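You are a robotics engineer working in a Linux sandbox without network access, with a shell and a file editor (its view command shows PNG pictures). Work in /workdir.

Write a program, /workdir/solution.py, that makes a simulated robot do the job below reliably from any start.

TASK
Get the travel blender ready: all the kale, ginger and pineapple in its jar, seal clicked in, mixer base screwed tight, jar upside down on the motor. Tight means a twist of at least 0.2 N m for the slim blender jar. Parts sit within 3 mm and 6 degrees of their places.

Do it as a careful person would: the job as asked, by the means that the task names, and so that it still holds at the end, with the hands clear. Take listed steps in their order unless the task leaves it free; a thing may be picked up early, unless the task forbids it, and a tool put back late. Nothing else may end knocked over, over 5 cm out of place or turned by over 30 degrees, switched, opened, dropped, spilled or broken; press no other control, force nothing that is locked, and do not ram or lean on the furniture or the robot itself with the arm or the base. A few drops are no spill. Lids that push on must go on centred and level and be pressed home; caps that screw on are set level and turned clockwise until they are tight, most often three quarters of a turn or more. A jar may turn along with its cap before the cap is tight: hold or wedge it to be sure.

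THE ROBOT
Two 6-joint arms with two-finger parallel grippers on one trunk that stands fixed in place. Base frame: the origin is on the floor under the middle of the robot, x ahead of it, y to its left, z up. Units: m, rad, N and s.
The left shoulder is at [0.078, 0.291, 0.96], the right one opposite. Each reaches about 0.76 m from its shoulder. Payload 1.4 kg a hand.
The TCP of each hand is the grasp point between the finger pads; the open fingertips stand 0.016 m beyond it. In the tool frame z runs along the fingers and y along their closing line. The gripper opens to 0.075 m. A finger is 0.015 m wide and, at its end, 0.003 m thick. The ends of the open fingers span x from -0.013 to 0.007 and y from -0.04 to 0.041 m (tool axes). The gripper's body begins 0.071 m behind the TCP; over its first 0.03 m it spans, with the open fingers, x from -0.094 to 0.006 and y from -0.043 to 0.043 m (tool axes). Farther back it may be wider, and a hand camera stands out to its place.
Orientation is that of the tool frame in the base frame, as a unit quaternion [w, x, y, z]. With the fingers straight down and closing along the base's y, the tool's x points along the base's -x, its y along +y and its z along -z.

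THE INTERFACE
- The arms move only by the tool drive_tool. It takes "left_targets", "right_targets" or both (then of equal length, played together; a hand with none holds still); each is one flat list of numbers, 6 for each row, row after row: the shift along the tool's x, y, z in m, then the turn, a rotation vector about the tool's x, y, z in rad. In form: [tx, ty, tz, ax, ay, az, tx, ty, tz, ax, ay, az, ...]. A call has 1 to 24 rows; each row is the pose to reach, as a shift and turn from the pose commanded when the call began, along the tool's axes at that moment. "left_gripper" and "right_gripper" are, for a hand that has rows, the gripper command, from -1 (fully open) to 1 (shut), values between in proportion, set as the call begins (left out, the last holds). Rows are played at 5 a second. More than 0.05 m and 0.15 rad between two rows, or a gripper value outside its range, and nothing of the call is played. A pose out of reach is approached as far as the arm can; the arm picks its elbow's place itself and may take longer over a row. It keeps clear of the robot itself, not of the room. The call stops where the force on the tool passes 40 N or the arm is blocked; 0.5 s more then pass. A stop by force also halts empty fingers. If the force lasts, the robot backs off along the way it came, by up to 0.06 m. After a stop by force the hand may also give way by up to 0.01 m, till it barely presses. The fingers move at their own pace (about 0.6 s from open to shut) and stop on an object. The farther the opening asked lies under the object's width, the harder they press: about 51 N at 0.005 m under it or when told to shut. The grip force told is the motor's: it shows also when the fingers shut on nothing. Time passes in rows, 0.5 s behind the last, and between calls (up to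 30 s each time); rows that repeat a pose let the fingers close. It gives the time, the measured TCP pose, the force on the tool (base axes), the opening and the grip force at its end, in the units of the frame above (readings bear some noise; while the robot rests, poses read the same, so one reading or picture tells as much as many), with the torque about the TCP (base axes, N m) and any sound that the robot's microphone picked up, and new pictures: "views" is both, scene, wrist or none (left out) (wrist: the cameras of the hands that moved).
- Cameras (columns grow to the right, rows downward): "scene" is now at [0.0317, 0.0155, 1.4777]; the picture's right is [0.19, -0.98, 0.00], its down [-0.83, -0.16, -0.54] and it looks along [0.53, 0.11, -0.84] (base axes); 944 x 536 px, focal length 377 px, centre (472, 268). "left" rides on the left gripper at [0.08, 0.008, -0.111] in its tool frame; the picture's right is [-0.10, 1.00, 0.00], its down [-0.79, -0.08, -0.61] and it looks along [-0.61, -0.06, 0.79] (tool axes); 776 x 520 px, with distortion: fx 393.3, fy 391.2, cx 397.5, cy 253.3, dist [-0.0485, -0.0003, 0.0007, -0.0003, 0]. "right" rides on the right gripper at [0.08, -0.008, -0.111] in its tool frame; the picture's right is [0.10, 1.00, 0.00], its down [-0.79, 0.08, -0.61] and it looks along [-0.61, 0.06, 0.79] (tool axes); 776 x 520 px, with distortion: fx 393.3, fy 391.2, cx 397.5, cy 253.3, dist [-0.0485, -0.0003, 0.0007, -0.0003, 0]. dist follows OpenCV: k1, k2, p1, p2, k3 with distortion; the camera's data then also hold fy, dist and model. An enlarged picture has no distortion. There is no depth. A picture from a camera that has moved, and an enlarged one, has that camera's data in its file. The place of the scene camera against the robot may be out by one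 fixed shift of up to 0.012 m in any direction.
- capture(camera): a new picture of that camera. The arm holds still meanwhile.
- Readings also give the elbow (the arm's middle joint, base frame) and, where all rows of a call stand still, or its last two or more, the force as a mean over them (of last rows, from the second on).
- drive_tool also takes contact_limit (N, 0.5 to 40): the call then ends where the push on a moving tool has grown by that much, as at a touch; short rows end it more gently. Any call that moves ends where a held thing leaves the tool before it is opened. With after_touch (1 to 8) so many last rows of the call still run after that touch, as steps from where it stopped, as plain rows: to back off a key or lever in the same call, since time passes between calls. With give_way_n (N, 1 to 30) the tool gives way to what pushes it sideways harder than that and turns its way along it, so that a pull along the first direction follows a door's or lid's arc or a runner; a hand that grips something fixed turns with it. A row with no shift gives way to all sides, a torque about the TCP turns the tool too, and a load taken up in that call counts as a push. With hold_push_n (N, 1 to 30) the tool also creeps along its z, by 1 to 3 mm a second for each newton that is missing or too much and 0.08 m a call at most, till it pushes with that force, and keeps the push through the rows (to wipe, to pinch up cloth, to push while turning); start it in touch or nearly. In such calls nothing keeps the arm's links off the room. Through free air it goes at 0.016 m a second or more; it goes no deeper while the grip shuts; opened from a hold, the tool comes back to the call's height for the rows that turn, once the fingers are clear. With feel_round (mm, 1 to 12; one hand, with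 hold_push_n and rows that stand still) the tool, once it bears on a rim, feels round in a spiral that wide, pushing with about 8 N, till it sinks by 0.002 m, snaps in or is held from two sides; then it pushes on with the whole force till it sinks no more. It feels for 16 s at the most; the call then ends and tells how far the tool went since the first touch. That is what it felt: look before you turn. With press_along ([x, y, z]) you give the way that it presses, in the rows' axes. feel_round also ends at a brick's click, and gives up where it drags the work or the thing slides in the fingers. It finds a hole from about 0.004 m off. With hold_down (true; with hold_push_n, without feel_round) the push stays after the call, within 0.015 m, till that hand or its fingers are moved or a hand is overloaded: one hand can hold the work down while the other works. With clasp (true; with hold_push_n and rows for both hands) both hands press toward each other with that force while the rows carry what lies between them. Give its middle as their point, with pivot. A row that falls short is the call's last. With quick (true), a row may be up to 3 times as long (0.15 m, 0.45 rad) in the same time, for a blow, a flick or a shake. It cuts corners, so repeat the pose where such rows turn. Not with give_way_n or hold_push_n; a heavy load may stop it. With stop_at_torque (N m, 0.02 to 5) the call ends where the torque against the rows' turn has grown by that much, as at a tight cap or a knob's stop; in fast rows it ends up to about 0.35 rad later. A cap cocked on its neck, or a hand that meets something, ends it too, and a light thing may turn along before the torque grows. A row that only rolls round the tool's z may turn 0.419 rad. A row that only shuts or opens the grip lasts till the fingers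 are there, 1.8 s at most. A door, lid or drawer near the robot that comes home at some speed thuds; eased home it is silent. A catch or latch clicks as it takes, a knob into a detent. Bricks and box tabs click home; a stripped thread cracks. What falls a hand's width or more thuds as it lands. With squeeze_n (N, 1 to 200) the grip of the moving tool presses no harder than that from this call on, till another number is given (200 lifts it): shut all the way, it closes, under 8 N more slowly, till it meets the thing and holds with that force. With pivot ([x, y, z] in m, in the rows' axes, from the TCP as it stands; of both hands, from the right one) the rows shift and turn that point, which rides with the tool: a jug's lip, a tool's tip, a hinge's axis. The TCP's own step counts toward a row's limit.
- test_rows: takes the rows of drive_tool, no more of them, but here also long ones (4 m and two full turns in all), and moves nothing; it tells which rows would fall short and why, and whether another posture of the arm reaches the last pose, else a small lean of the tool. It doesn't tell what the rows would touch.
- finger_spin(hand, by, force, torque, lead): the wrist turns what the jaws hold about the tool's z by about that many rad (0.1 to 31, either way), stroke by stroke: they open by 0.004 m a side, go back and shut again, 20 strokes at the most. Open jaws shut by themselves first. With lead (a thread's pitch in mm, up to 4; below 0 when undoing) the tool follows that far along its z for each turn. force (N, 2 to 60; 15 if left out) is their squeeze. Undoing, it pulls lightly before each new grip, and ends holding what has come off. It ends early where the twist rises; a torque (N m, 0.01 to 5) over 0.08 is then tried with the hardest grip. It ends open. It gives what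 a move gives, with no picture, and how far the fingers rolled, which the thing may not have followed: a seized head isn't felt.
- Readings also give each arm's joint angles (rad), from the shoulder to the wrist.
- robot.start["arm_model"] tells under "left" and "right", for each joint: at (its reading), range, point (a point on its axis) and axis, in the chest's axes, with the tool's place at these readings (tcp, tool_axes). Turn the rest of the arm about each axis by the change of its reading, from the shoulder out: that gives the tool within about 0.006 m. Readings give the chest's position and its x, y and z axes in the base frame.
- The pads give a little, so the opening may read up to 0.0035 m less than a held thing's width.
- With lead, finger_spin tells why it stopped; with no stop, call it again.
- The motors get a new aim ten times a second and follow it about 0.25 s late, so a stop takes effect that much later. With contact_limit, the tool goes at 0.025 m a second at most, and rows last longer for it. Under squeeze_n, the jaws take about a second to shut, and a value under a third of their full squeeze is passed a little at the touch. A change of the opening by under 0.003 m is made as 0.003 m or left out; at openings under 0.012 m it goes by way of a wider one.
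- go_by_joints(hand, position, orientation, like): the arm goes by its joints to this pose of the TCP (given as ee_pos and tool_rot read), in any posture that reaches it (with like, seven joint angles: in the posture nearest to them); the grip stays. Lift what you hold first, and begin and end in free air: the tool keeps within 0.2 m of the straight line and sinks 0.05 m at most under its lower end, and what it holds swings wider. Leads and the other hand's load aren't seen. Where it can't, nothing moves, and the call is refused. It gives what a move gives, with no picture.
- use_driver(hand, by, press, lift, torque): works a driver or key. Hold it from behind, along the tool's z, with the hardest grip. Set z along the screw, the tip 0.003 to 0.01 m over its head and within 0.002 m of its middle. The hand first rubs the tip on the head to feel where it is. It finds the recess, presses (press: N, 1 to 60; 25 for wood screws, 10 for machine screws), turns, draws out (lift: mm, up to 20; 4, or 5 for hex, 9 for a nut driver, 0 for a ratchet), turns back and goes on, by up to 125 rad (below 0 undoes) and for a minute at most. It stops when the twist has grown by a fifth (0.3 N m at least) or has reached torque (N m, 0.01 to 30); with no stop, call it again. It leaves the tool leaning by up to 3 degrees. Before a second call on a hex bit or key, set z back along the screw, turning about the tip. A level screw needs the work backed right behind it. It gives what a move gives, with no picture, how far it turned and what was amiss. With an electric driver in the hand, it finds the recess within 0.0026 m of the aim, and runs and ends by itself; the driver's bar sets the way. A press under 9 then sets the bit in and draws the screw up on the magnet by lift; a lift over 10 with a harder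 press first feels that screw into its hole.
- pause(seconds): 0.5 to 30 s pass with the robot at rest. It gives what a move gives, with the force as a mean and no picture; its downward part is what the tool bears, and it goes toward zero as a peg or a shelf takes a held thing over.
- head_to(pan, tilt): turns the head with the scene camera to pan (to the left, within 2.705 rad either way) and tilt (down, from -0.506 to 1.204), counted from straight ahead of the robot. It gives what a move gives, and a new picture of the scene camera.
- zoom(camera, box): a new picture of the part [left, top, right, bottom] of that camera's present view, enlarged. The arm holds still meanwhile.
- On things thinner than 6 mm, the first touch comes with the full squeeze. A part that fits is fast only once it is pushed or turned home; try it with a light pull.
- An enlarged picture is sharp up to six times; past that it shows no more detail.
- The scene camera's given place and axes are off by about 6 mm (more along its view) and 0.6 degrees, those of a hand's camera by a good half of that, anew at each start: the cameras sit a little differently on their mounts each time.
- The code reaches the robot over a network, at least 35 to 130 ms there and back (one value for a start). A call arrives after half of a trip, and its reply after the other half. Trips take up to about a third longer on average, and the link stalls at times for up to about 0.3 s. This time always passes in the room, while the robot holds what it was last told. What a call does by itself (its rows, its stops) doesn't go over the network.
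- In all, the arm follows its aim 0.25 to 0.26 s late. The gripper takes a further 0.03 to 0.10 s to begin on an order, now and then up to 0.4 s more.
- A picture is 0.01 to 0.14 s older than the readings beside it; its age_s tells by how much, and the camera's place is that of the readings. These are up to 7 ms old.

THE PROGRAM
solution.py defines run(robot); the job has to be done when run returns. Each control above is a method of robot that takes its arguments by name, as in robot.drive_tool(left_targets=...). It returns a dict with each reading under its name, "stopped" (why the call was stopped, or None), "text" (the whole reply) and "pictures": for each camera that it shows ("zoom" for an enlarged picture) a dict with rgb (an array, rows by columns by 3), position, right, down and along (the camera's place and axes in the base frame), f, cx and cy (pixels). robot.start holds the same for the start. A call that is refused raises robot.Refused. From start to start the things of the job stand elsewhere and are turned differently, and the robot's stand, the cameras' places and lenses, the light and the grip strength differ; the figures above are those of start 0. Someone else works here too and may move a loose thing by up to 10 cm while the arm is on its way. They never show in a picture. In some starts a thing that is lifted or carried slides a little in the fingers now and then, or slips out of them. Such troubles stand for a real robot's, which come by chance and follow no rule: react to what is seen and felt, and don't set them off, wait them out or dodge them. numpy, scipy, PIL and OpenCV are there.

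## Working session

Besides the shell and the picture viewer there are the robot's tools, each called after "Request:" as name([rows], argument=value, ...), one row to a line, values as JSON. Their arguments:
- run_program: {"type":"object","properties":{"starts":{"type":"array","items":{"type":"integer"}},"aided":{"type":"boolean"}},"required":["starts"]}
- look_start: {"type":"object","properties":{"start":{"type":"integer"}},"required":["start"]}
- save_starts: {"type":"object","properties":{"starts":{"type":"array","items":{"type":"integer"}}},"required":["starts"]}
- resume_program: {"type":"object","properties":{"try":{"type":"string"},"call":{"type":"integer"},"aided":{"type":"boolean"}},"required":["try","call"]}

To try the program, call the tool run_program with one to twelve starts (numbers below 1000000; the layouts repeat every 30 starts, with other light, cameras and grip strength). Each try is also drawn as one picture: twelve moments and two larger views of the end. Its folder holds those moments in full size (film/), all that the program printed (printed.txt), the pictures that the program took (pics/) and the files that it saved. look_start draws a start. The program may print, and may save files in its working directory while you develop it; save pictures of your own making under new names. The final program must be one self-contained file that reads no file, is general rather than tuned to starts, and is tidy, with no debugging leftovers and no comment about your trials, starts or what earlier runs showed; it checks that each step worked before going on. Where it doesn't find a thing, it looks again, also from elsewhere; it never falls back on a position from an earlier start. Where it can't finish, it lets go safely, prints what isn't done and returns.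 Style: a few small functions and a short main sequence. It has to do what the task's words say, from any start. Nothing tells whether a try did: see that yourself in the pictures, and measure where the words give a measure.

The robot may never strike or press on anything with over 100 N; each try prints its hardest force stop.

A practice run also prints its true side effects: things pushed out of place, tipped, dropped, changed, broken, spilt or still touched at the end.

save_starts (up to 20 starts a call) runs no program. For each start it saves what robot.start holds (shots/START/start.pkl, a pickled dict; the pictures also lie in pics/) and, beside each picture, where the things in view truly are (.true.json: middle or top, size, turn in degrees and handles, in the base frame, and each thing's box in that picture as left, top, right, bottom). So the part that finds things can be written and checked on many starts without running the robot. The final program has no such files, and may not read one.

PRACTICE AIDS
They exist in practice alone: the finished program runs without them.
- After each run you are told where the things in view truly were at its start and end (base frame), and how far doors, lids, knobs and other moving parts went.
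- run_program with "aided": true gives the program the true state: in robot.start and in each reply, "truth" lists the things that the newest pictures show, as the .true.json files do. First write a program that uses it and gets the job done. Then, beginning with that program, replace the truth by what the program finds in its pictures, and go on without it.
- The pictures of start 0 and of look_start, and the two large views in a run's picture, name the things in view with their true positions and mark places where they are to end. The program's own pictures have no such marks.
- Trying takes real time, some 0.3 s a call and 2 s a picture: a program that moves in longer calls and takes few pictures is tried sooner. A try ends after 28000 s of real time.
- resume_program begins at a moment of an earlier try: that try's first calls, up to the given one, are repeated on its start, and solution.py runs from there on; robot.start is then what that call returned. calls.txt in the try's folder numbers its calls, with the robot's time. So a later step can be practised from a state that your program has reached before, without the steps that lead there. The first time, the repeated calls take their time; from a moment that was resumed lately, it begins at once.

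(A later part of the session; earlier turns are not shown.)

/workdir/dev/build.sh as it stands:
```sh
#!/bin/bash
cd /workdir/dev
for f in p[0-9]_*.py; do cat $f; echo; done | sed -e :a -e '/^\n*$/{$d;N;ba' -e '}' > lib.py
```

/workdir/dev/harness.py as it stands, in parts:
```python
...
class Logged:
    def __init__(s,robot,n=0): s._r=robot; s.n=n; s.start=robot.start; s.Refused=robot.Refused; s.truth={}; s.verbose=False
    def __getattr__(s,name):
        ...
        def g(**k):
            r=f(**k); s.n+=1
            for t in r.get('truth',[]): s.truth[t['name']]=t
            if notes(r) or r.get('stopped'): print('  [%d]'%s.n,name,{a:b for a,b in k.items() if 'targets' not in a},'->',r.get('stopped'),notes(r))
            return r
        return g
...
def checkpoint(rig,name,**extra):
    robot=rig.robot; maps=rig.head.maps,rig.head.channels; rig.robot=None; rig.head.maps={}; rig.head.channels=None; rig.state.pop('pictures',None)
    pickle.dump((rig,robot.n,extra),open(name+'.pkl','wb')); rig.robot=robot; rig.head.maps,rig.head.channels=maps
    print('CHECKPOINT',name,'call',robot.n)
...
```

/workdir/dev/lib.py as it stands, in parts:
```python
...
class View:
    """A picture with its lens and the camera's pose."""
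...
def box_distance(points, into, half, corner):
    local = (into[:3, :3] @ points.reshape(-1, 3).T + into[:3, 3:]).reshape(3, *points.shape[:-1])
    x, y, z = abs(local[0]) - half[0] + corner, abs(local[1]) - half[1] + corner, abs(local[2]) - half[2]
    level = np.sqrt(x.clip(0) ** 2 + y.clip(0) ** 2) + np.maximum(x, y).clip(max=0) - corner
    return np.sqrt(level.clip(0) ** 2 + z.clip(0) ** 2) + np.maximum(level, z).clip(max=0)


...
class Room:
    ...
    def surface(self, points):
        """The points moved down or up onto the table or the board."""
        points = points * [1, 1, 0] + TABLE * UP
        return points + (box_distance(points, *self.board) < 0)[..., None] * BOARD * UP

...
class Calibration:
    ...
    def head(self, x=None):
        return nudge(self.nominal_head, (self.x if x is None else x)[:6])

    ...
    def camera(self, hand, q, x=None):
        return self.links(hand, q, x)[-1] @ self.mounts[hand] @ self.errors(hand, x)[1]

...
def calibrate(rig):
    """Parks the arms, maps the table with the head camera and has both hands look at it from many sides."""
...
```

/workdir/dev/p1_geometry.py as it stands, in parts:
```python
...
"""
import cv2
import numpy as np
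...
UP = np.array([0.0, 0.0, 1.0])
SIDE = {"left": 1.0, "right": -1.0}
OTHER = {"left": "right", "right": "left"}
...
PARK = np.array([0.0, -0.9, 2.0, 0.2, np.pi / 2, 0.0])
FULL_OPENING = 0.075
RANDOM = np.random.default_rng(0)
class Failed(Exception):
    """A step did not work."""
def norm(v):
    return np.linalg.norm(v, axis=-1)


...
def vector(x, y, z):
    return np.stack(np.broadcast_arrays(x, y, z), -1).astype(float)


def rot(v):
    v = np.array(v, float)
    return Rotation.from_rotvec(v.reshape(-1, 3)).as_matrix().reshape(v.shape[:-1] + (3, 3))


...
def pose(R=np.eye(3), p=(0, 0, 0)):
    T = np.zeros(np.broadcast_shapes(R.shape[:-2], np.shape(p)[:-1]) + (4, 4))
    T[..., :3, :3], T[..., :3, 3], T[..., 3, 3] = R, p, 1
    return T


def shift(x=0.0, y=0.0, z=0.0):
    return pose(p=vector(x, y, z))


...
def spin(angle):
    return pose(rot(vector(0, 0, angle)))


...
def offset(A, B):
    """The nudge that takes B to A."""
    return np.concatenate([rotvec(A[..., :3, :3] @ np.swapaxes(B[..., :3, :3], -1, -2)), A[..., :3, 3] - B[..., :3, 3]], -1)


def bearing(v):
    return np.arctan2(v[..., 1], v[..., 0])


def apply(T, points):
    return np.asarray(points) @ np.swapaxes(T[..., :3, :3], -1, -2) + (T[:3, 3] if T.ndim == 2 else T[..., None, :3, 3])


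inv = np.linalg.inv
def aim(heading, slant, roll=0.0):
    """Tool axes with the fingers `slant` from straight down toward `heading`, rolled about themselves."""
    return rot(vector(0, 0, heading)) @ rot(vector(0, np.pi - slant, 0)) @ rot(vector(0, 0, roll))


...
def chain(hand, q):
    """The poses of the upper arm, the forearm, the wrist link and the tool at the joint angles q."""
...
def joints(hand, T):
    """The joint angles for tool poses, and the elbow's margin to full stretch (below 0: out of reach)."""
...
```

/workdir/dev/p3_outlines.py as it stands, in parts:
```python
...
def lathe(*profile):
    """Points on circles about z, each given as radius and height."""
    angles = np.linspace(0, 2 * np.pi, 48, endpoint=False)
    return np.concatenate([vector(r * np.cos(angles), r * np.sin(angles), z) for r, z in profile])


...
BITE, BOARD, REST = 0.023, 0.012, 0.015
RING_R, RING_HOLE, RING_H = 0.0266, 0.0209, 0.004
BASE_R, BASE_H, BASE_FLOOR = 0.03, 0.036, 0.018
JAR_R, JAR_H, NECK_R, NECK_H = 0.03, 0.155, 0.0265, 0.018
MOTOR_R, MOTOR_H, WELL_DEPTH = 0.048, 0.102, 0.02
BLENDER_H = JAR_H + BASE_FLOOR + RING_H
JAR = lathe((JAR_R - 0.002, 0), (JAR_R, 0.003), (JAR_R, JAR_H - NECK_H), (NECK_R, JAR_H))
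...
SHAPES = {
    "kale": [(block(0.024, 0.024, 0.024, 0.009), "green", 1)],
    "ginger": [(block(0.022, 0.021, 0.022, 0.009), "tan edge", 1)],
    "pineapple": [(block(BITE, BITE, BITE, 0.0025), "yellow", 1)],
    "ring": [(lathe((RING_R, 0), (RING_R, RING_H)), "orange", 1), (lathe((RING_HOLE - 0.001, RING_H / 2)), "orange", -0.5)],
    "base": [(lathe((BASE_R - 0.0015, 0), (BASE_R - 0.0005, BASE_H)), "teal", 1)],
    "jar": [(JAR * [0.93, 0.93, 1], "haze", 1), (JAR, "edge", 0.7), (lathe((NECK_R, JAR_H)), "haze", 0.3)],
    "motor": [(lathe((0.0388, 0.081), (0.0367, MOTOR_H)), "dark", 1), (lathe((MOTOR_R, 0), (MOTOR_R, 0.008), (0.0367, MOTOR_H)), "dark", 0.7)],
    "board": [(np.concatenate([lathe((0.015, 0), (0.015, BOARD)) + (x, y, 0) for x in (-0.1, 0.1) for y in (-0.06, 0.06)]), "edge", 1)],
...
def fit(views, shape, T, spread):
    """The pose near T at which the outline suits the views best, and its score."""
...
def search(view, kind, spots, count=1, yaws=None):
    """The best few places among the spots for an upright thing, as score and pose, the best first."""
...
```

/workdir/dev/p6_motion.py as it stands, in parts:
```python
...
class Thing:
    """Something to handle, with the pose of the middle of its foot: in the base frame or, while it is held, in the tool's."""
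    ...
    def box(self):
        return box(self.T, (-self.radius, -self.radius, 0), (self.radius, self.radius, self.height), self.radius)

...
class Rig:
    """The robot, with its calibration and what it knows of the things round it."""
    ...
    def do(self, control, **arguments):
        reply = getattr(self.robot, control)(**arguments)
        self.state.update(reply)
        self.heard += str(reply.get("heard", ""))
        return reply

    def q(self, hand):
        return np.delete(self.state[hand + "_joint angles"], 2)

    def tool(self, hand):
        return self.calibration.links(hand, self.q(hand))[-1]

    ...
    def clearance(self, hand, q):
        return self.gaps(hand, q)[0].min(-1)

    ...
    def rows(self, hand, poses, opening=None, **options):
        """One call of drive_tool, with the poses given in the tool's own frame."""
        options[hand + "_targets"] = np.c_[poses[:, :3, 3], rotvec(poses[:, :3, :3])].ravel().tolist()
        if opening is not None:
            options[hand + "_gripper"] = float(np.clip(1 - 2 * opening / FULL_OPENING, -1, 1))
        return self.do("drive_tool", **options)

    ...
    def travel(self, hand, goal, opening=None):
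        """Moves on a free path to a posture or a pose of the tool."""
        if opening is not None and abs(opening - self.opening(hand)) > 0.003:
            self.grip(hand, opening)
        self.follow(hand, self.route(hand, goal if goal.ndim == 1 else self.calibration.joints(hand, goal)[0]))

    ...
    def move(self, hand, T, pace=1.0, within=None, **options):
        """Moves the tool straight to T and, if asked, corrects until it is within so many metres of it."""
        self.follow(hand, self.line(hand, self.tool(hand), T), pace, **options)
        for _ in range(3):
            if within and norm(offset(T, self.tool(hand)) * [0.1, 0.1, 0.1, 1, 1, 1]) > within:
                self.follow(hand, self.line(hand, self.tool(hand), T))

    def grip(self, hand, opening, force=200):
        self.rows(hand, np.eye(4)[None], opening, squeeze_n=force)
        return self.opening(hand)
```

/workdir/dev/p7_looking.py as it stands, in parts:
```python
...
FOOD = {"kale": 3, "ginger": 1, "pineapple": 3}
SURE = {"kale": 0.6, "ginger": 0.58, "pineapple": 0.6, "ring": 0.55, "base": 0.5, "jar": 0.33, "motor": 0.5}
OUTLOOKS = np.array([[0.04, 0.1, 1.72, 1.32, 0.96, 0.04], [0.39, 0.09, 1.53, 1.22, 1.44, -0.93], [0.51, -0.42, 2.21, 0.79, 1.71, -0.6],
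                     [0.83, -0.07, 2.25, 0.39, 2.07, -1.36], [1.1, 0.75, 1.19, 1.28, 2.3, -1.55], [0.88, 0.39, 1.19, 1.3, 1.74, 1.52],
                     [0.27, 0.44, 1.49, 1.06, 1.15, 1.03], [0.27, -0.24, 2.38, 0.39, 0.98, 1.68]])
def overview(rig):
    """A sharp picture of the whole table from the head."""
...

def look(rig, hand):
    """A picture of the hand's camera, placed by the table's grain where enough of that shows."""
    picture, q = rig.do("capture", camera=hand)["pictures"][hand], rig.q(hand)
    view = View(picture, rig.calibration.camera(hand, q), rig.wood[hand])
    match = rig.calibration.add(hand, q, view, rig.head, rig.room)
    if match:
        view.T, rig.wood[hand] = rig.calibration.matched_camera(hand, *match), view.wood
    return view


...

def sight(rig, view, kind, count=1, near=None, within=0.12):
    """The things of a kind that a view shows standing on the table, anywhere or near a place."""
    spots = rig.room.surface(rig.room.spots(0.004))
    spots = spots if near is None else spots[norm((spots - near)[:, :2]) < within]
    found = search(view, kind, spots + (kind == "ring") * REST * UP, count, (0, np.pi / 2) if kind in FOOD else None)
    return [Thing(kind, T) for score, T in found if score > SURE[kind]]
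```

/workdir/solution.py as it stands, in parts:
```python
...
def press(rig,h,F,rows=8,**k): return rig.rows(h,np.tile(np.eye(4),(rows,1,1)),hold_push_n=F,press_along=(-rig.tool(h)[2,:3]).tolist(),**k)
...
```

```bash
cd /workdir/dev; python3 - <<'E'
s=open('p7_looking.py').read()
s=s[:s.index('def sight(')]
s=s.replace('''SURE = {"kale": 0.6, "ginger": 0.58, "pineapple": 0.6, "ring": 0.55, "base": 0.5, "jar": 0.33, "motor": 0.5}''','''SURE = {"kale": 0.6, "ginger": 0.58, "pineapple": 0.6, "ring": 0.5, "base": 0.35, "jar": 0.3, "blender": 0.3, "motor": 0.5}''')
s=s.replace('''def look(rig, hand):''','''def close_up(rig, thing):
    """An enlarged picture of a thing from the head."""
    x, y, z = apply(inv(rig.head.T) @ thing.T, [0, 0, thing.height / 2])
    lens = rig.robot.start["pictures"]["scene"]
    size = np.array(lens["rgb"].shape[1::-1])
    half = size / size[1] * max(lens["f"] * (thing.height / 2 + thing.radius + 0.03) / z, size[1] / 12)
    middle = np.clip(lens["f"] * np.array([x, y]) / z + (lens["cx"], lens["cy"]), half, size - half)
    picture = rig.do("zoom", camera="scene", box=np.int32([*(middle - half), *(middle + half)]).tolist())["pictures"]["zoom"]
    return View(picture, rig.head.T, rig.head.wood)


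def look(rig, hand):''')
s+='''def park(rig):
    for hand in sorted(SIDE, key=lambda hand: -rig.tool(hand)[2, 3]):
        if abs(rig.q(hand) - PARK).max() > 0.1:
            rig.travel(hand, PARK)


def in_sight(rig, eye, spots):
    """Whether no tall thing stands between the eye and each spot."""
    rays = np.linspace(spots + 0.012 * UP, eye, 40)[:20]
    return np.all([spots[:, 2] > 0] + [box_distance(rays, *t.box()).min(0) > 0.008 for t in rig.things if t.height > 0.03], 0)


def viewpoints(rig):
    """Yields a picture from the head, then pictures from the hands: first those that show the most of what was hidden."""
    park(rig)
    rig.head = overview(rig)
    yield rig.head
    spots = rig.room.spots(0.012)
    spots = spots[~in_sight(rig, rig.head.T[:3, 3], spots)]
    shown = {}
    for hand in SIDE:
        for q in OUTLOOKS[rig.clearance(hand, OUTLOOKS) > 0.03]:
            T = rig.calibration.camera(hand, q)
            x, y, z = apply(inv(T), spots).T
            shown[hand, tuple(q)] = (abs(x) < 0.85 * z) & (abs(y + 0.33 * z) < 0.25 * z) & in_sight(rig, T[:3, 3], spots)
    while shown:
        hand, q = max(shown, key=lambda key: shown[key].sum())
        seen = shown.pop((hand, q))
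        shown = {key: mask & ~seen for key, mask in shown.items()}
        rig.travel(hand, np.array(q))
        view = look(rig, hand)
        rig.travel(hand, PARK)
        yield view


def sight(rig, view, kind, count):
    """Adds what the view shows of a kind to the known things, till there are so many."""
    spots = rig.room.surface(rig.room.spots(0.004))
    spots = spots[in_sight(rig, view.T[:3, 3], spots)] if kind in FOOD else spots
    lying = spots + REST * UP if kind == "ring" else spots
    for score, T in search(view, kind, lying, count, (0, np.pi / 2) if kind in FOOD else None):
        thing = Thing(kind, T)
        apart = all(norm((t.at - thing.at)[:2]) > t.radius + thing.radius - 0.012 for t in rig.things if t.kind != "rest")
        if score > SURE[kind] and apart and len(rig.all(kind)) < count:
            rig.things.append(thing)


def survey(rig, **wanted):
    """Finds so many things of each kind anew."""
    rig.things = [t for t in rig.things if t.kind not in wanted]
    for view in viewpoints(rig):
        for kind, count in wanted.items():
            if len(rig.all(kind)) < count:
                sight(rig, view, kind, count)
        missing = [kind for kind, count in wanted.items() if len(rig.all(kind)) < count]
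        if not missing:
            return
    raise Failed(f"the {missing[0]} was not found")


def confirm(views, thing):
    """Measures a standing thing again in the view that shows it best; fails if it is no longer there."""
    spread = [0, 0, 0.15 * (thing.kind in FOOD), 0.003, 0.003, 0]
    score, T = max((fit([view], SHAPES[thing.kind], thing.T, spread) for view in views), key=lambda found: found[0])
    if score < 0.75 * SURE[thing.kind]:
        raise Failed(f"the {thing.kind} is no longer where it was")
    moved, thing.T = shift(*(T[:3, 3] - thing.at)), T
    return moved
'''
open('p7_looking.py','w').write(s)

s=open('p6_motion.py').read()
s=s.replace('''    def q(self, hand):''','''    def all(self, *kinds):
        return [thing for thing in self.things if thing.kind in kinds]

    def the(self, kind):
        return self.all(kind)[0]

    def q(self, hand):''')
s=s.replace('''    def grip(self, hand, opening, force=200):''','''    def press(self, hand, force, rows=6, **options):
        """Lowers the tool till it bears down with that force."""
        return self.rows(hand, np.tile(np.eye(4), (rows, 1, 1)), hold_push_n=force, press_along=(-self.tool(hand)[2, :3]).tolist(), **options)

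    def grip(self, hand, opening, force=200):''')
open('p6_motion.py','w').write(s)

s=open('p3_outlines.py').read()
s=s.replace('''    "motor": [''','''    "blender": [(lathe((BASE_R, BLENDER_H - BASE_H), (BASE_R - 0.001, BLENDER_H - 0.001)), "teal", 1), (JAR, "edge", 0.5)],
    "motor": [''')
open('p3_outlines.py','w').write(s)
E
cat > p8_handling.py <<'E'
# ---------------------------------------------------------------- taking, setting down and handing over

FLIP = pose(rot([np.pi, 0, 0]))
BACK, LIFT = shift(z=-0.06), shift(z=0.04)
Grip = namedtuple("Grip", "heights slants depth opening squeeze width")
GRIPS = {"ring": Grip((0, 0), (0.1, 0.98), 0.0165, 0.019, 12, 0.005),
         "base": Grip((0.02, 0.02), (0, 0.9), 0.006, FULL_OPENING, 30, 0.059),
         "jar": Grip((0.06, 0.12), (0.7, 1.6), 0.006, FULL_OPENING, 40, 0.059),
         "blender": Grip((0.075, 0.12), (0.7, 1.6), 0.006, FULL_OPENING, 45, 0.059),
         **dict.fromkeys(FOOD, Grip((BITE / 2, BITE / 2), (0.05, 0.9), 0.009, 0.045, 4.5, 0.022))}


def any_turns(count):
    return spin(RANDOM.uniform(-np.pi, np.pi, count))


def best(scores, what, liking=0.0):
    """The index of the best of the choices that can be done."""
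    if scores.max() <= 0:
        raise Failed(f"there is no room to {what}")
    return np.unravel_index(np.where(scores > 0, scores + liking, -np.inf).argmax(), scores.shape)


def grasps(kind, count=6000, **changes):
    """Poses of the tool round a thing, in its own frame, with the closing line across its axis."""
    grip = GRIPS[kind]._replace(**changes)
    heading, slant, height = RANDOM.uniform(*np.transpose([(-np.pi, np.pi), grip.slants, grip.heights]), (count, 3)).T
    side = 0.0
    if kind in FOOD:
        heading -= ((heading + np.pi / 4) % (np.pi / 2) - np.pi / 4) * (0.85 if kind == "pineapple" else 0.5)
    if kind == "ring":
        height, side = 0.005 * np.sin(slant), RANDOM.choice([-0.5, 0.5], count) * (RING_R + RING_HOLE)
    return pose(aim(heading, slant), vector(0, 0, height)) @ shift(y=side, z=-grip.depth)


def reach(rig, hand, thing, *places):
    """The comfort with which the hand can be at the grasps, come to them and lift the thing there."""
    stages = [stage for G in places for stage in (G, G @ BACK, LIFT @ G)]
    return rig.comfort(hand, stages, GRIPS[thing.kind].opening, [thing] + rig.all("rest") * (thing.kind == "ring"))


def close_on(rig, hand, thing, G):
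    """Goes the last of the way to the grasp G and shuts the fingers on the thing; gives its pose in the tool's frame."""
    grip = GRIPS[thing.kind]
    rig.move(hand, G @ shift(z=-0.006), 0.6, within=0.002)
    rig.move(hand, G, 0.4, within=0.001)
    grasped = inv(rig.tool(hand)) @ thing.T
    if abs(rig.grip(hand, 0, grip.squeeze) - grip.width) > min(0.007, grip.width / 2):
        rig.grip(hand, grip.opening)
        rig.move(hand, G @ BACK, 0.6)
        raise Failed(f"the fingers did not close on the {thing.kind}")
    grasped[1, 3] = (inv(G) @ thing.T)[1, 3]
    return grasped


def grasp(rig, hand, thing, G):
    """Goes to a standing thing, looks at it once more and takes hold of it."""
    rig.travel(hand, G @ BACK, GRIPS[thing.kind].opening)
    views = [look(rig, hand)] + ([close_up(rig, thing)] if thing.height > 0.1 else [])
    G = confirm(views, thing) @ G
    rig.held[hand], thing.T = thing, close_on(rig, hand, thing, G)
    rig.things.remove(thing)


def take(rig, hand, thing, G):
    grasp(rig, hand, thing, G)
    rig.move(hand, LIFT @ rig.tool(hand), 0.6)


def let_go(rig, hand, way=BACK):
    """Opens the fingers and draws them back."""
    thing, rig.held[hand] = rig.held[hand], None
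    rig.grip(hand, GRIPS[thing.kind].opening)
    rig.move(hand, rig.tool(hand) @ way, 0.6)


def leave(rig, hand):
    """Lets go of a thing that stands on the table."""
    thing = rig.held[hand]
    T = rig.tool(hand) @ thing.T
    thing.T = shift(*rig.room.surface(T[:3, 3])) @ spin(bearing(T[:3, 0]))
    rig.things.append(thing)
    let_go(rig, hand)


def set_down(rig, hand, G):
    rig.travel(hand, LIFT @ G)
    rig.move(hand, shift(z=0.005) @ G, 0.5, within=0.0015)
    rig.press(hand, 2)
    leave(rig, hand)


def free_spots(rig, thing, count):
    """Places with level ground and nothing else near, and the room round each."""
    spots = rig.room.spots(0.004, 0.06)
    spots = spots[(abs(box_distance(spots, *rig.room.board) + 0.1) > 0) & (norm(spots[:, :2]) < 0.6)]
    edge = abs(box_distance(spots - 0.05 * UP, *rig.room.board))
    room = np.min([box_distance(spots, *b) for b in rig.room.boxes + [t.box() for t in rig.things if t is not thing]], 0)
    chosen = RANDOM.choice(np.nonzero((edge > 0.038) & (room > 0.05))[0], count)
    return rig.room.surface(spots[chosen]), room[chosen]


def relocate(rig, thing, spot):
    """Moves a thing to another place on the table."""
    holds = grasps(thing.kind, 20000)
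    here, there = thing.T @ holds, shift(*spot) @ any_turns(len(holds)) @ holds
    side, k = best(np.array([reach(rig, hand, thing, here, there) for hand in SIDE]), f"move the {thing.kind}")
    hand = list(SIDE)[side]
    park(rig)
    take(rig, hand, thing, here[k])
    set_down(rig, hand, there[k])


def hand_over(rig, giver, hold):
    """The other hand takes the held thing, with a hold given in the thing's frame and free to turn about its axis."""
    taker, thing, count = OTHER[giver], rig.held[giver], 20000
    at = RANDOM.uniform([0.27, -0.12, 0.84], [0.48, 0.12, 1.05], (count, 3))
    takes = pose(aim(-SIDE[taker] * RANDOM.uniform(0.3, 2.0, count), *RANDOM.uniform([0.2, -1.7], [1.8, 1.7], (count, 2)).T), at)
    turns = any_turns(count)
    gives = takes @ inv(thing.T @ turns @ hold)
    (q, margin), (_, other_margin) = rig.calibration.joints(giver, gives), rig.calibration.joints(taker, takes)
    likely = np.argsort(-np.minimum(margin, other_margin))[:400]
    takes, gives, turns, q = takes[likely], gives[likely], turns[likely], q[likely]
    scores = np.minimum(rig.comfort(giver, [gives, gives @ BACK], FULL_OPENING),
                        rig.comfort(taker, [takes, takes @ BACK], FULL_OPENING, [thing], q))
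    k = best(scores, f"hand the {thing.kind} over", -takes[:, 2, 3] - 0.3 * abs(np.sum(takes[:, :3, 1] * gives[:, :3, 1], 1)))
    rig.travel(giver, gives[k])
    rig.travel(taker, takes[k] @ BACK, FULL_OPENING)
    offered = Thing(thing.kind, rig.tool(giver) @ thing.T)
    rig.held[taker] = Thing(thing.kind, close_on(rig, taker, offered, offered.T @ turns[k] @ hold))
    let_go(rig, giver)
    rig.travel(giver, PARK)
E
cat > p9_steps.py <<'E'
# ---------------------------------------------------------------- the steps of the job

HOLDER, TURNER = "right", "left"
BASE_HOLD = shift(z=0.008)
ON_JAR = shift(z=BLENDER_H) @ FLIP
STROKE = 1.6


def drop_poses(rig, hand, at, count=4000):
    """Poses of the tool that hold a piece just over the mouth of a jar that stands there, and their comfort."""
    G = shift(*(at + JAR_H * UP)) @ grasps("kale", count, heights=(0.012, 0.02), slants=(0, 0.8))
    return G, rig.comfort(hand, [G, LIFT @ G], GRIPS["kale"].opening, [rig.held[hand]])


def screwing_poses(rig, jar, spots, liking=0.0):
    """The best of the spots for screwing: the spot, the grasp that holds the jar and the pose at which each stroke begins."""
    J = shift(*spots.T)
    holds, firsts = J @ grasps("jar", len(spots)), J @ any_turns(len(spots)) @ ON_JAR @ BASE_HOLD
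    strokes = np.array([firsts @ spin(angle) for angle in np.linspace(0, STROKE, 4)] + [LIFT @ firsts, LIFT @ firsts @ spin(STROKE)])
    q, margin = rig.calibration.joints(HOLDER, holds)
    margin = np.minimum(margin, rig.calibration.joints(TURNER, strokes)[1].min(0))
    likely = np.argsort(-np.minimum(margin / 0.2, 1) - liking - RANDOM.uniform(0, 0.5, len(spots)))[:400]
    ignore = [jar, *rig.held.values()]
    scores = np.minimum(rig.comfort(HOLDER, [holds[likely], holds[likely] @ BACK], FULL_OPENING, ignore),
                        rig.comfort(TURNER, strokes[:, likely], FULL_OPENING, ignore, q[likely]))
    k = likely[best(scores, "screw the base on", np.broadcast_to(liking, len(spots))[likely])]
    return spots[k], holds[k], firsts[k]


def bring_jar(rig):
    """Stands the jar where both hands can work at it."""
    jar = rig.the("jar")
    spots, room = free_spots(rig, jar, 30000)
    relocate(rig, jar, screwing_poses(rig, jar, spots, 10 * np.minimum(room, 0.1))[0])
    park(rig)
    confirm([close_up(rig, jar)], jar)


def put_in(rig, pieces):
    """Takes the piece that is easiest to get and drops it into the jar."""
    jar, choices = rig.the("jar"), []
    for hand in SIDE:
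        drops, comfort = drop_poses(rig, hand, jar.at)
        drop = drops[np.argmax(comfort - 40 * drops[:, 2, 3] - 0.3 * drops[:, 2, 2])]
        for piece in pieces:
            G = piece.T @ grasps(piece.kind, 1500)
            scores = np.minimum(reach(rig, hand, piece, G), 3 * comfort.max())
            k = np.argmax(scores - 0.3 * abs(G[:, 2, 2] + 0.93))
            choices.append((scores[k], hand, piece, G[k], drop))
    (k,) = best(np.array([choice[0] for choice in choices]), "take the food")
    _, hand, piece, G, drop = choices[k]
    if abs(rig.q(OTHER[hand]) - PARK).max() > 0.1:
        rig.travel(OTHER[hand], PARK)
    take(rig, hand, piece, G)
    rig.travel(hand, LIFT @ drop)
    drop = confirm([look(rig, hand), close_up(rig, jar)], jar) @ drop
    rig.move(hand, drop, 0.6, within=0.0012)
    let_go(rig, hand, inv(drop) @ LIFT @ drop)
    rig.missing[piece.kind] -= 1


def fill_jar(rig):
    survey(rig, motor=1, jar=1, base=1, ring=1, **rig.missing)
    rig.things += [Thing("rest", shift(*rig.room.surface(rig.the("ring").at)))] * (not rig.all("rest"))
    if min(drop_poses(rig, hand, rig.the("jar").at)[1].max() for hand in SIDE) < 0.6 or not rig.brought:
        bring_jar(rig)
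        rig.brought = True
    while rig.all(*FOOD):
        put_in(rig, rig.all(*FOOD))
    for view, _ in zip(viewpoints(rig), range(3)):
        for kind in FOOD:
            sight(rig, view, kind, 3)
    if rig.all(*FOOD):
        rig.missing = {kind: len(rig.all(kind)) for kind in FOOD}
        raise Failed("some food still lies on the table")


def over_base(at, headings, slant, height, behind=0.0):
    """Poses of the tool with the leading corners of the fingertips so high over the rim of a base that stands there."""
    return shift(*(at + BASE_H * UP).T) @ spin(headings) @ pose(aim(0, slant), vector(-behind, 0, height)) @ shift(x=-0.005 * (slant > 0), z=-0.016)


def sealing_comfort(rig, hand, base, at, headings):
    """How well the hand can sweep over the rim in two directions and press into the bore."""
    stages = [over_base(at, headings + turn, 0, height) for turn in (0, np.pi / 2) for height in (0, 0.04)]
    return rig.comfort(hand, stages + [over_base(at, headings, 0.22, -0.014, 0.007)], 0.07, [base])


def bring_base(rig):
    """Stands the base where the seal can be pressed in, unless it does already."""
    base = rig.the("base")
    spots, room = free_spots(rig, base, 6000)
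    spots[:600] = base.at
    headings = RANDOM.uniform(-np.pi, np.pi, len(spots))
    scores = sealing_comfort(rig, HOLDER, base, spots, headings)
    k = best(scores, "press the seal in", 0.3 * (np.arange(len(spots)) < 600) + 3 * np.minimum(room, 0.1) * (np.arange(len(spots)) >= 600))
    if k[0] >= 600:
        relocate(rig, base, spots[k])


def lay_seal(rig):
    """Takes the ring by its wall and lets it go on the rim of the base."""
    ring, base = rig.the("ring"), rig.the("base")
    holds = grasps("ring", 40000)
    here, there = ring.T @ holds, shift(*base.at) @ shift(z=BASE_H + 0.002) @ any_turns(len(holds)) @ holds
    side, k = best(np.array([rig.comfort(hand, [here, here @ BACK, there, LIFT @ there], GRIPS["ring"].opening, [ring, base, *rig.all("rest")]) for hand in SIDE]), "move the ring")
    hand = list(SIDE)[side]
    if abs(rig.q(OTHER[hand]) - PARK).max() > 0.1:
        rig.travel(OTHER[hand], PARK)
    take(rig, hand, ring, here[k])
    rig.travel(hand, LIFT @ there[k])
    G = confirm([look(rig, hand)], base) @ there[k]
    G = shift(*(base.at - (G @ ring.T)[:3, 3])[:2]) @ G
    rig.move(hand, shift(z=0.006) @ G, 0.5, within=0.001)
    rig.move(hand, G, 0.4, within=0.001)
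    rig.held[hand] = None
    rig.grip(hand, 0.014)
    rig.move(hand, LIFT @ G, 0.5)
    if hand != HOLDER:
        rig.travel(hand, PARK)


def sweep_rim(rig, hand, base, heading):
    """Shuts the fingers just over the rim, so that a ring that hangs on it drops in."""
    rig.move(hand, over_base(base.at, heading, 0, 0.02), opening=0.072)
    for height in np.arange(0.0005, 0.008, 0.0015):
        rig.move(hand, over_base(base.at, heading, 0, height), 0.5, within=0.0008)
        passed = rig.grip(hand, 0.049, 5) < 0.056
        rig.grip(hand, 0.068)
        if passed:
            break
    rig.move(hand, over_base(base.at, heading, 0, 0.025))


def press_seal(rig):
    hand, base = HOLDER, rig.the("base")
    headings = RANDOM.uniform(-np.pi, np.pi, 400)
    heading = headings[best(sealing_comfort(rig, hand, base, base.at, headings), "press the seal in")]
    rig.travel(hand, over_base(base.at, heading + np.pi / 2, 0, 0.04))
    confirm([look(rig, hand)], base)
    sweep_rim(rig, hand, base, heading + np.pi / 2)
    sweep_rim(rig, hand, base, heading)
    rig.move(hand, over_base(base.at, heading, 0.22, 0.03, 0.007), opening=0.041)
    confirm([look(rig, hand)], base)
    rig.move(hand, over_base(base.at, heading, 0.22, 0.002, 0.007), 0.5, within=0.0007)
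    rig.heard = ""
    for force in (10, 16, 22):
        if "snap" not in rig.heard:
            rig.press(hand, force, 14)
    rig.grip(hand, 0.0378)
    rig.move(hand, over_base(base.at, heading, 0.22, 0.04, 0.007), 0.5)
    if "snap" not in rig.heard:
        raise Failed("the seal did not click")


def fit_seal(rig):
    survey(rig, motor=1, jar=1, base=1, ring=1)
    bring_base(rig)
    lay_seal(rig)
    press_seal(rig)


def turn_base_over(rig):
    """Brings the base into the turning hand with its mouth away from the palm."""
    base = rig.the("base")
    G = base.T @ grasps("base")
    take(rig, HOLDER, base, G[best(reach(rig, HOLDER, base, G), "take the base")])
    hand_over(rig, HOLDER, BASE_HOLD)


def stroke(rig, **options):
    """Turns the base clockwise; gives the angle, and whether the twist ended the turn."""
    before = rig.tool(TURNER)
    q = rig.calibration.joints(TURNER, before @ spin(np.linspace(0, STROKE, 21)[1:]))[0]
    reply = rig.rows(TURNER, inv(chain(TURNER, rig.q(TURNER))[-1]) @ chain(TURNER, q)[-1], stop_at_torque=0.35, **options)
    return -offset(rig.tool(TURNER), before)[2], bool(reply["stopped"])


def screw_base(rig):
    survey(rig, motor=1, jar=1, base=1)
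    turn_base_over(rig)
    jar, base = rig.the("jar"), rig.held[TURNER]
    spot, hold, first = screwing_poses(rig, jar, np.tile(jar.at, (8000, 1)))
    grasp(rig, HOLDER, jar, hold)

    def seat():
        return shift(*((rig.tool(HOLDER) @ jar.T)[:3, 3] - spot)[:2]) @ first

    G = seat() @ inv(BASE_HOLD)
    G = G @ spin(bearing((BASE_HOLD @ base.T)[:3, 0])) @ inv(base.T)
    rig.travel(TURNER, shift(z=0.045) @ G)
    rig.move(TURNER, shift(z=0.02) @ G, 0.5, within=0.0007)
    rig.press(TURNER, 4, 12)
    print("on", (rig.tool(TURNER)[:3, 3] - G[:3, 3]) * 1000)
    total, stops = 0, 0
    for count in range(12):
        angle, stopped = stroke(rig, **({"hold_push_n": 4} if count == 0 else {}))
        total, stops = total + angle, (stops + 1) * stopped
        print("stroke", angle, stopped, rig.state[TURNER + "_wrist_torque"], rig.state[HOLDER + "_wrist_torque"])
        rig.grip(TURNER, FULL_OPENING)
        rig.move(TURNER, shift(z=0.032) @ rig.tool(TURNER))
        if stops > 1 and angle < 0.5:
            break
        rig.move(TURNER, shift(z=0.03) @ seat(), within=0.002)
        rig.move(TURNER, seat(), 0.6, within=0.0015)
        rig.grip(TURNER, 0, 30)
    rig.held[TURNER] = None
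    rig.travel(TURNER, PARK)
    rig.held[HOLDER] = Thing("blender", jar.T)
    leave(rig, HOLDER)


def mount(rig):
    survey(rig, motor=1, blender=1)
    blender, motor = rig.the("blender"), rig.the("motor")
    goal = shift(*motor.at) @ shift(z=MOTOR_H - WELL_DEPTH) @ ON_JAR
    holds = grasps("blender", heights=(0.022, 0.022), slants=(-np.pi, -np.pi + 1.2), depth=0.002) @ spin(np.pi)
    G = goal @ holds
    side, k = best(np.array([rig.comfort(hand, [G, G @ BACK, shift(z=0.06) @ G], FULL_OPENING, [blender]) for hand in SIDE]),
                   "reach over the motor", -0.5 * abs(G[:, 2, 2] + 0.9))
    hand, G = list(SIDE)[side], G[k]
    picks = blender.T @ grasps("blender")
    take(rig, OTHER[hand], blender, picks[best(reach(rig, OTHER[hand], blender, picks), "take the jar")])
    hand_over(rig, OTHER[hand], holds[k])
    rig.travel(hand, shift(z=0.06) @ G)
    blender = rig.held[hand]
    goal = confirm([close_up(rig, motor)], motor) @ goal
    G = goal @ spin(bearing((inv(goal) @ G @ blender.T)[:3, 0])) @ inv(blender.T)
    rig.move(hand, shift(z=0.032) @ G, 0.5, within=0.001)
    rig.press(hand, 5, 14)
    print("in", (rig.tool(hand)[:3, 3] - G[:3, 3]) * 1000)
    let_go(rig, hand)
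    park(rig)


def run(robot):
    rig = Rig(robot)
    rig.missing, rig.brought = dict(FOOD), False
    for step in (calibrate, fill_jar, fit_seal, screw_base, mount):
        step(rig)
E
sed -i 's/^import cv2/from collections import namedtuple\n\nimport cv2/' p1_geometry.py; ./build.sh; python3 -c "import lib"
```

```text
(no output)
```

```bash
cd /workdir/dev; sed -i 's/, depth=0.002) @ spin(np.pi)/, depth=0.002)/' p9_steps.py; ./build.sh
cat >> harness.py <<'E'
KEY={'kale':'kale','ginger':'nub','pineapple':'pineapple','ring':'seal','base':'mixer','jar':'jar','motor':'motor','blender':'jar'}
def true_things(rig):
    """all things from the newest scene + wrist pictures"""
    return rig.robot.last_truth
def compare(rig,truth):
    out=[]
    for t in rig.things:
        c=[np.array(u['centre']) for u in truth if KEY.get(t.kind,'?') in u['name']]
        if c: d=min(((t.at+t.height/2*UP-p) for p in c),key=norm); out.append((t.kind,d*1000))
    m=np.median([d for _,d in out],0); print('offset',m.round(1),' '.join('%s(%.0f,%.0f)'%(k[:3],*(d-m)[:2]) for k,d in out))
E
python3 - <<'E'
s=open('harness.py').read()
s=s.replace("for t in r.get('truth',[]): s.truth[t['name']]=t","""for t in r.get('truth',[]): s.truth[t['name']]=t
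            if r.get('truth'):
                s.last_truth=r['truth']; s.seen.update({(t['name'],tuple(t['centre'])):t for t in r['truth']})""").replace("s.verbose=False","s.verbose=False; s.seen={}")
open('harness.py','w').write(s)
E
cd ..; cat > solution.py <<'E'
import sys; sys.path.insert(0,'/workdir/dev')
from harness import *
def run(robot):
    rig=Rig(Logged(robot)); rig.missing, rig.brought = dict(FOOD), False
    calibrate(rig); n=rig.robot.n; t=time.process_time()
    try: survey(rig, motor=1, jar=1, base=1, ring=1, **rig.missing)
    except Failed as e: print('FAILED',e)
    print('calls',n,rig.robot.n,'cpu',t,time.process_time()-t); truth=list(rig.robot.seen.values()); compare(rig,truth)
    checkpoint(rig,'cal',truth=truth)
E
```

```text
(no output)
```

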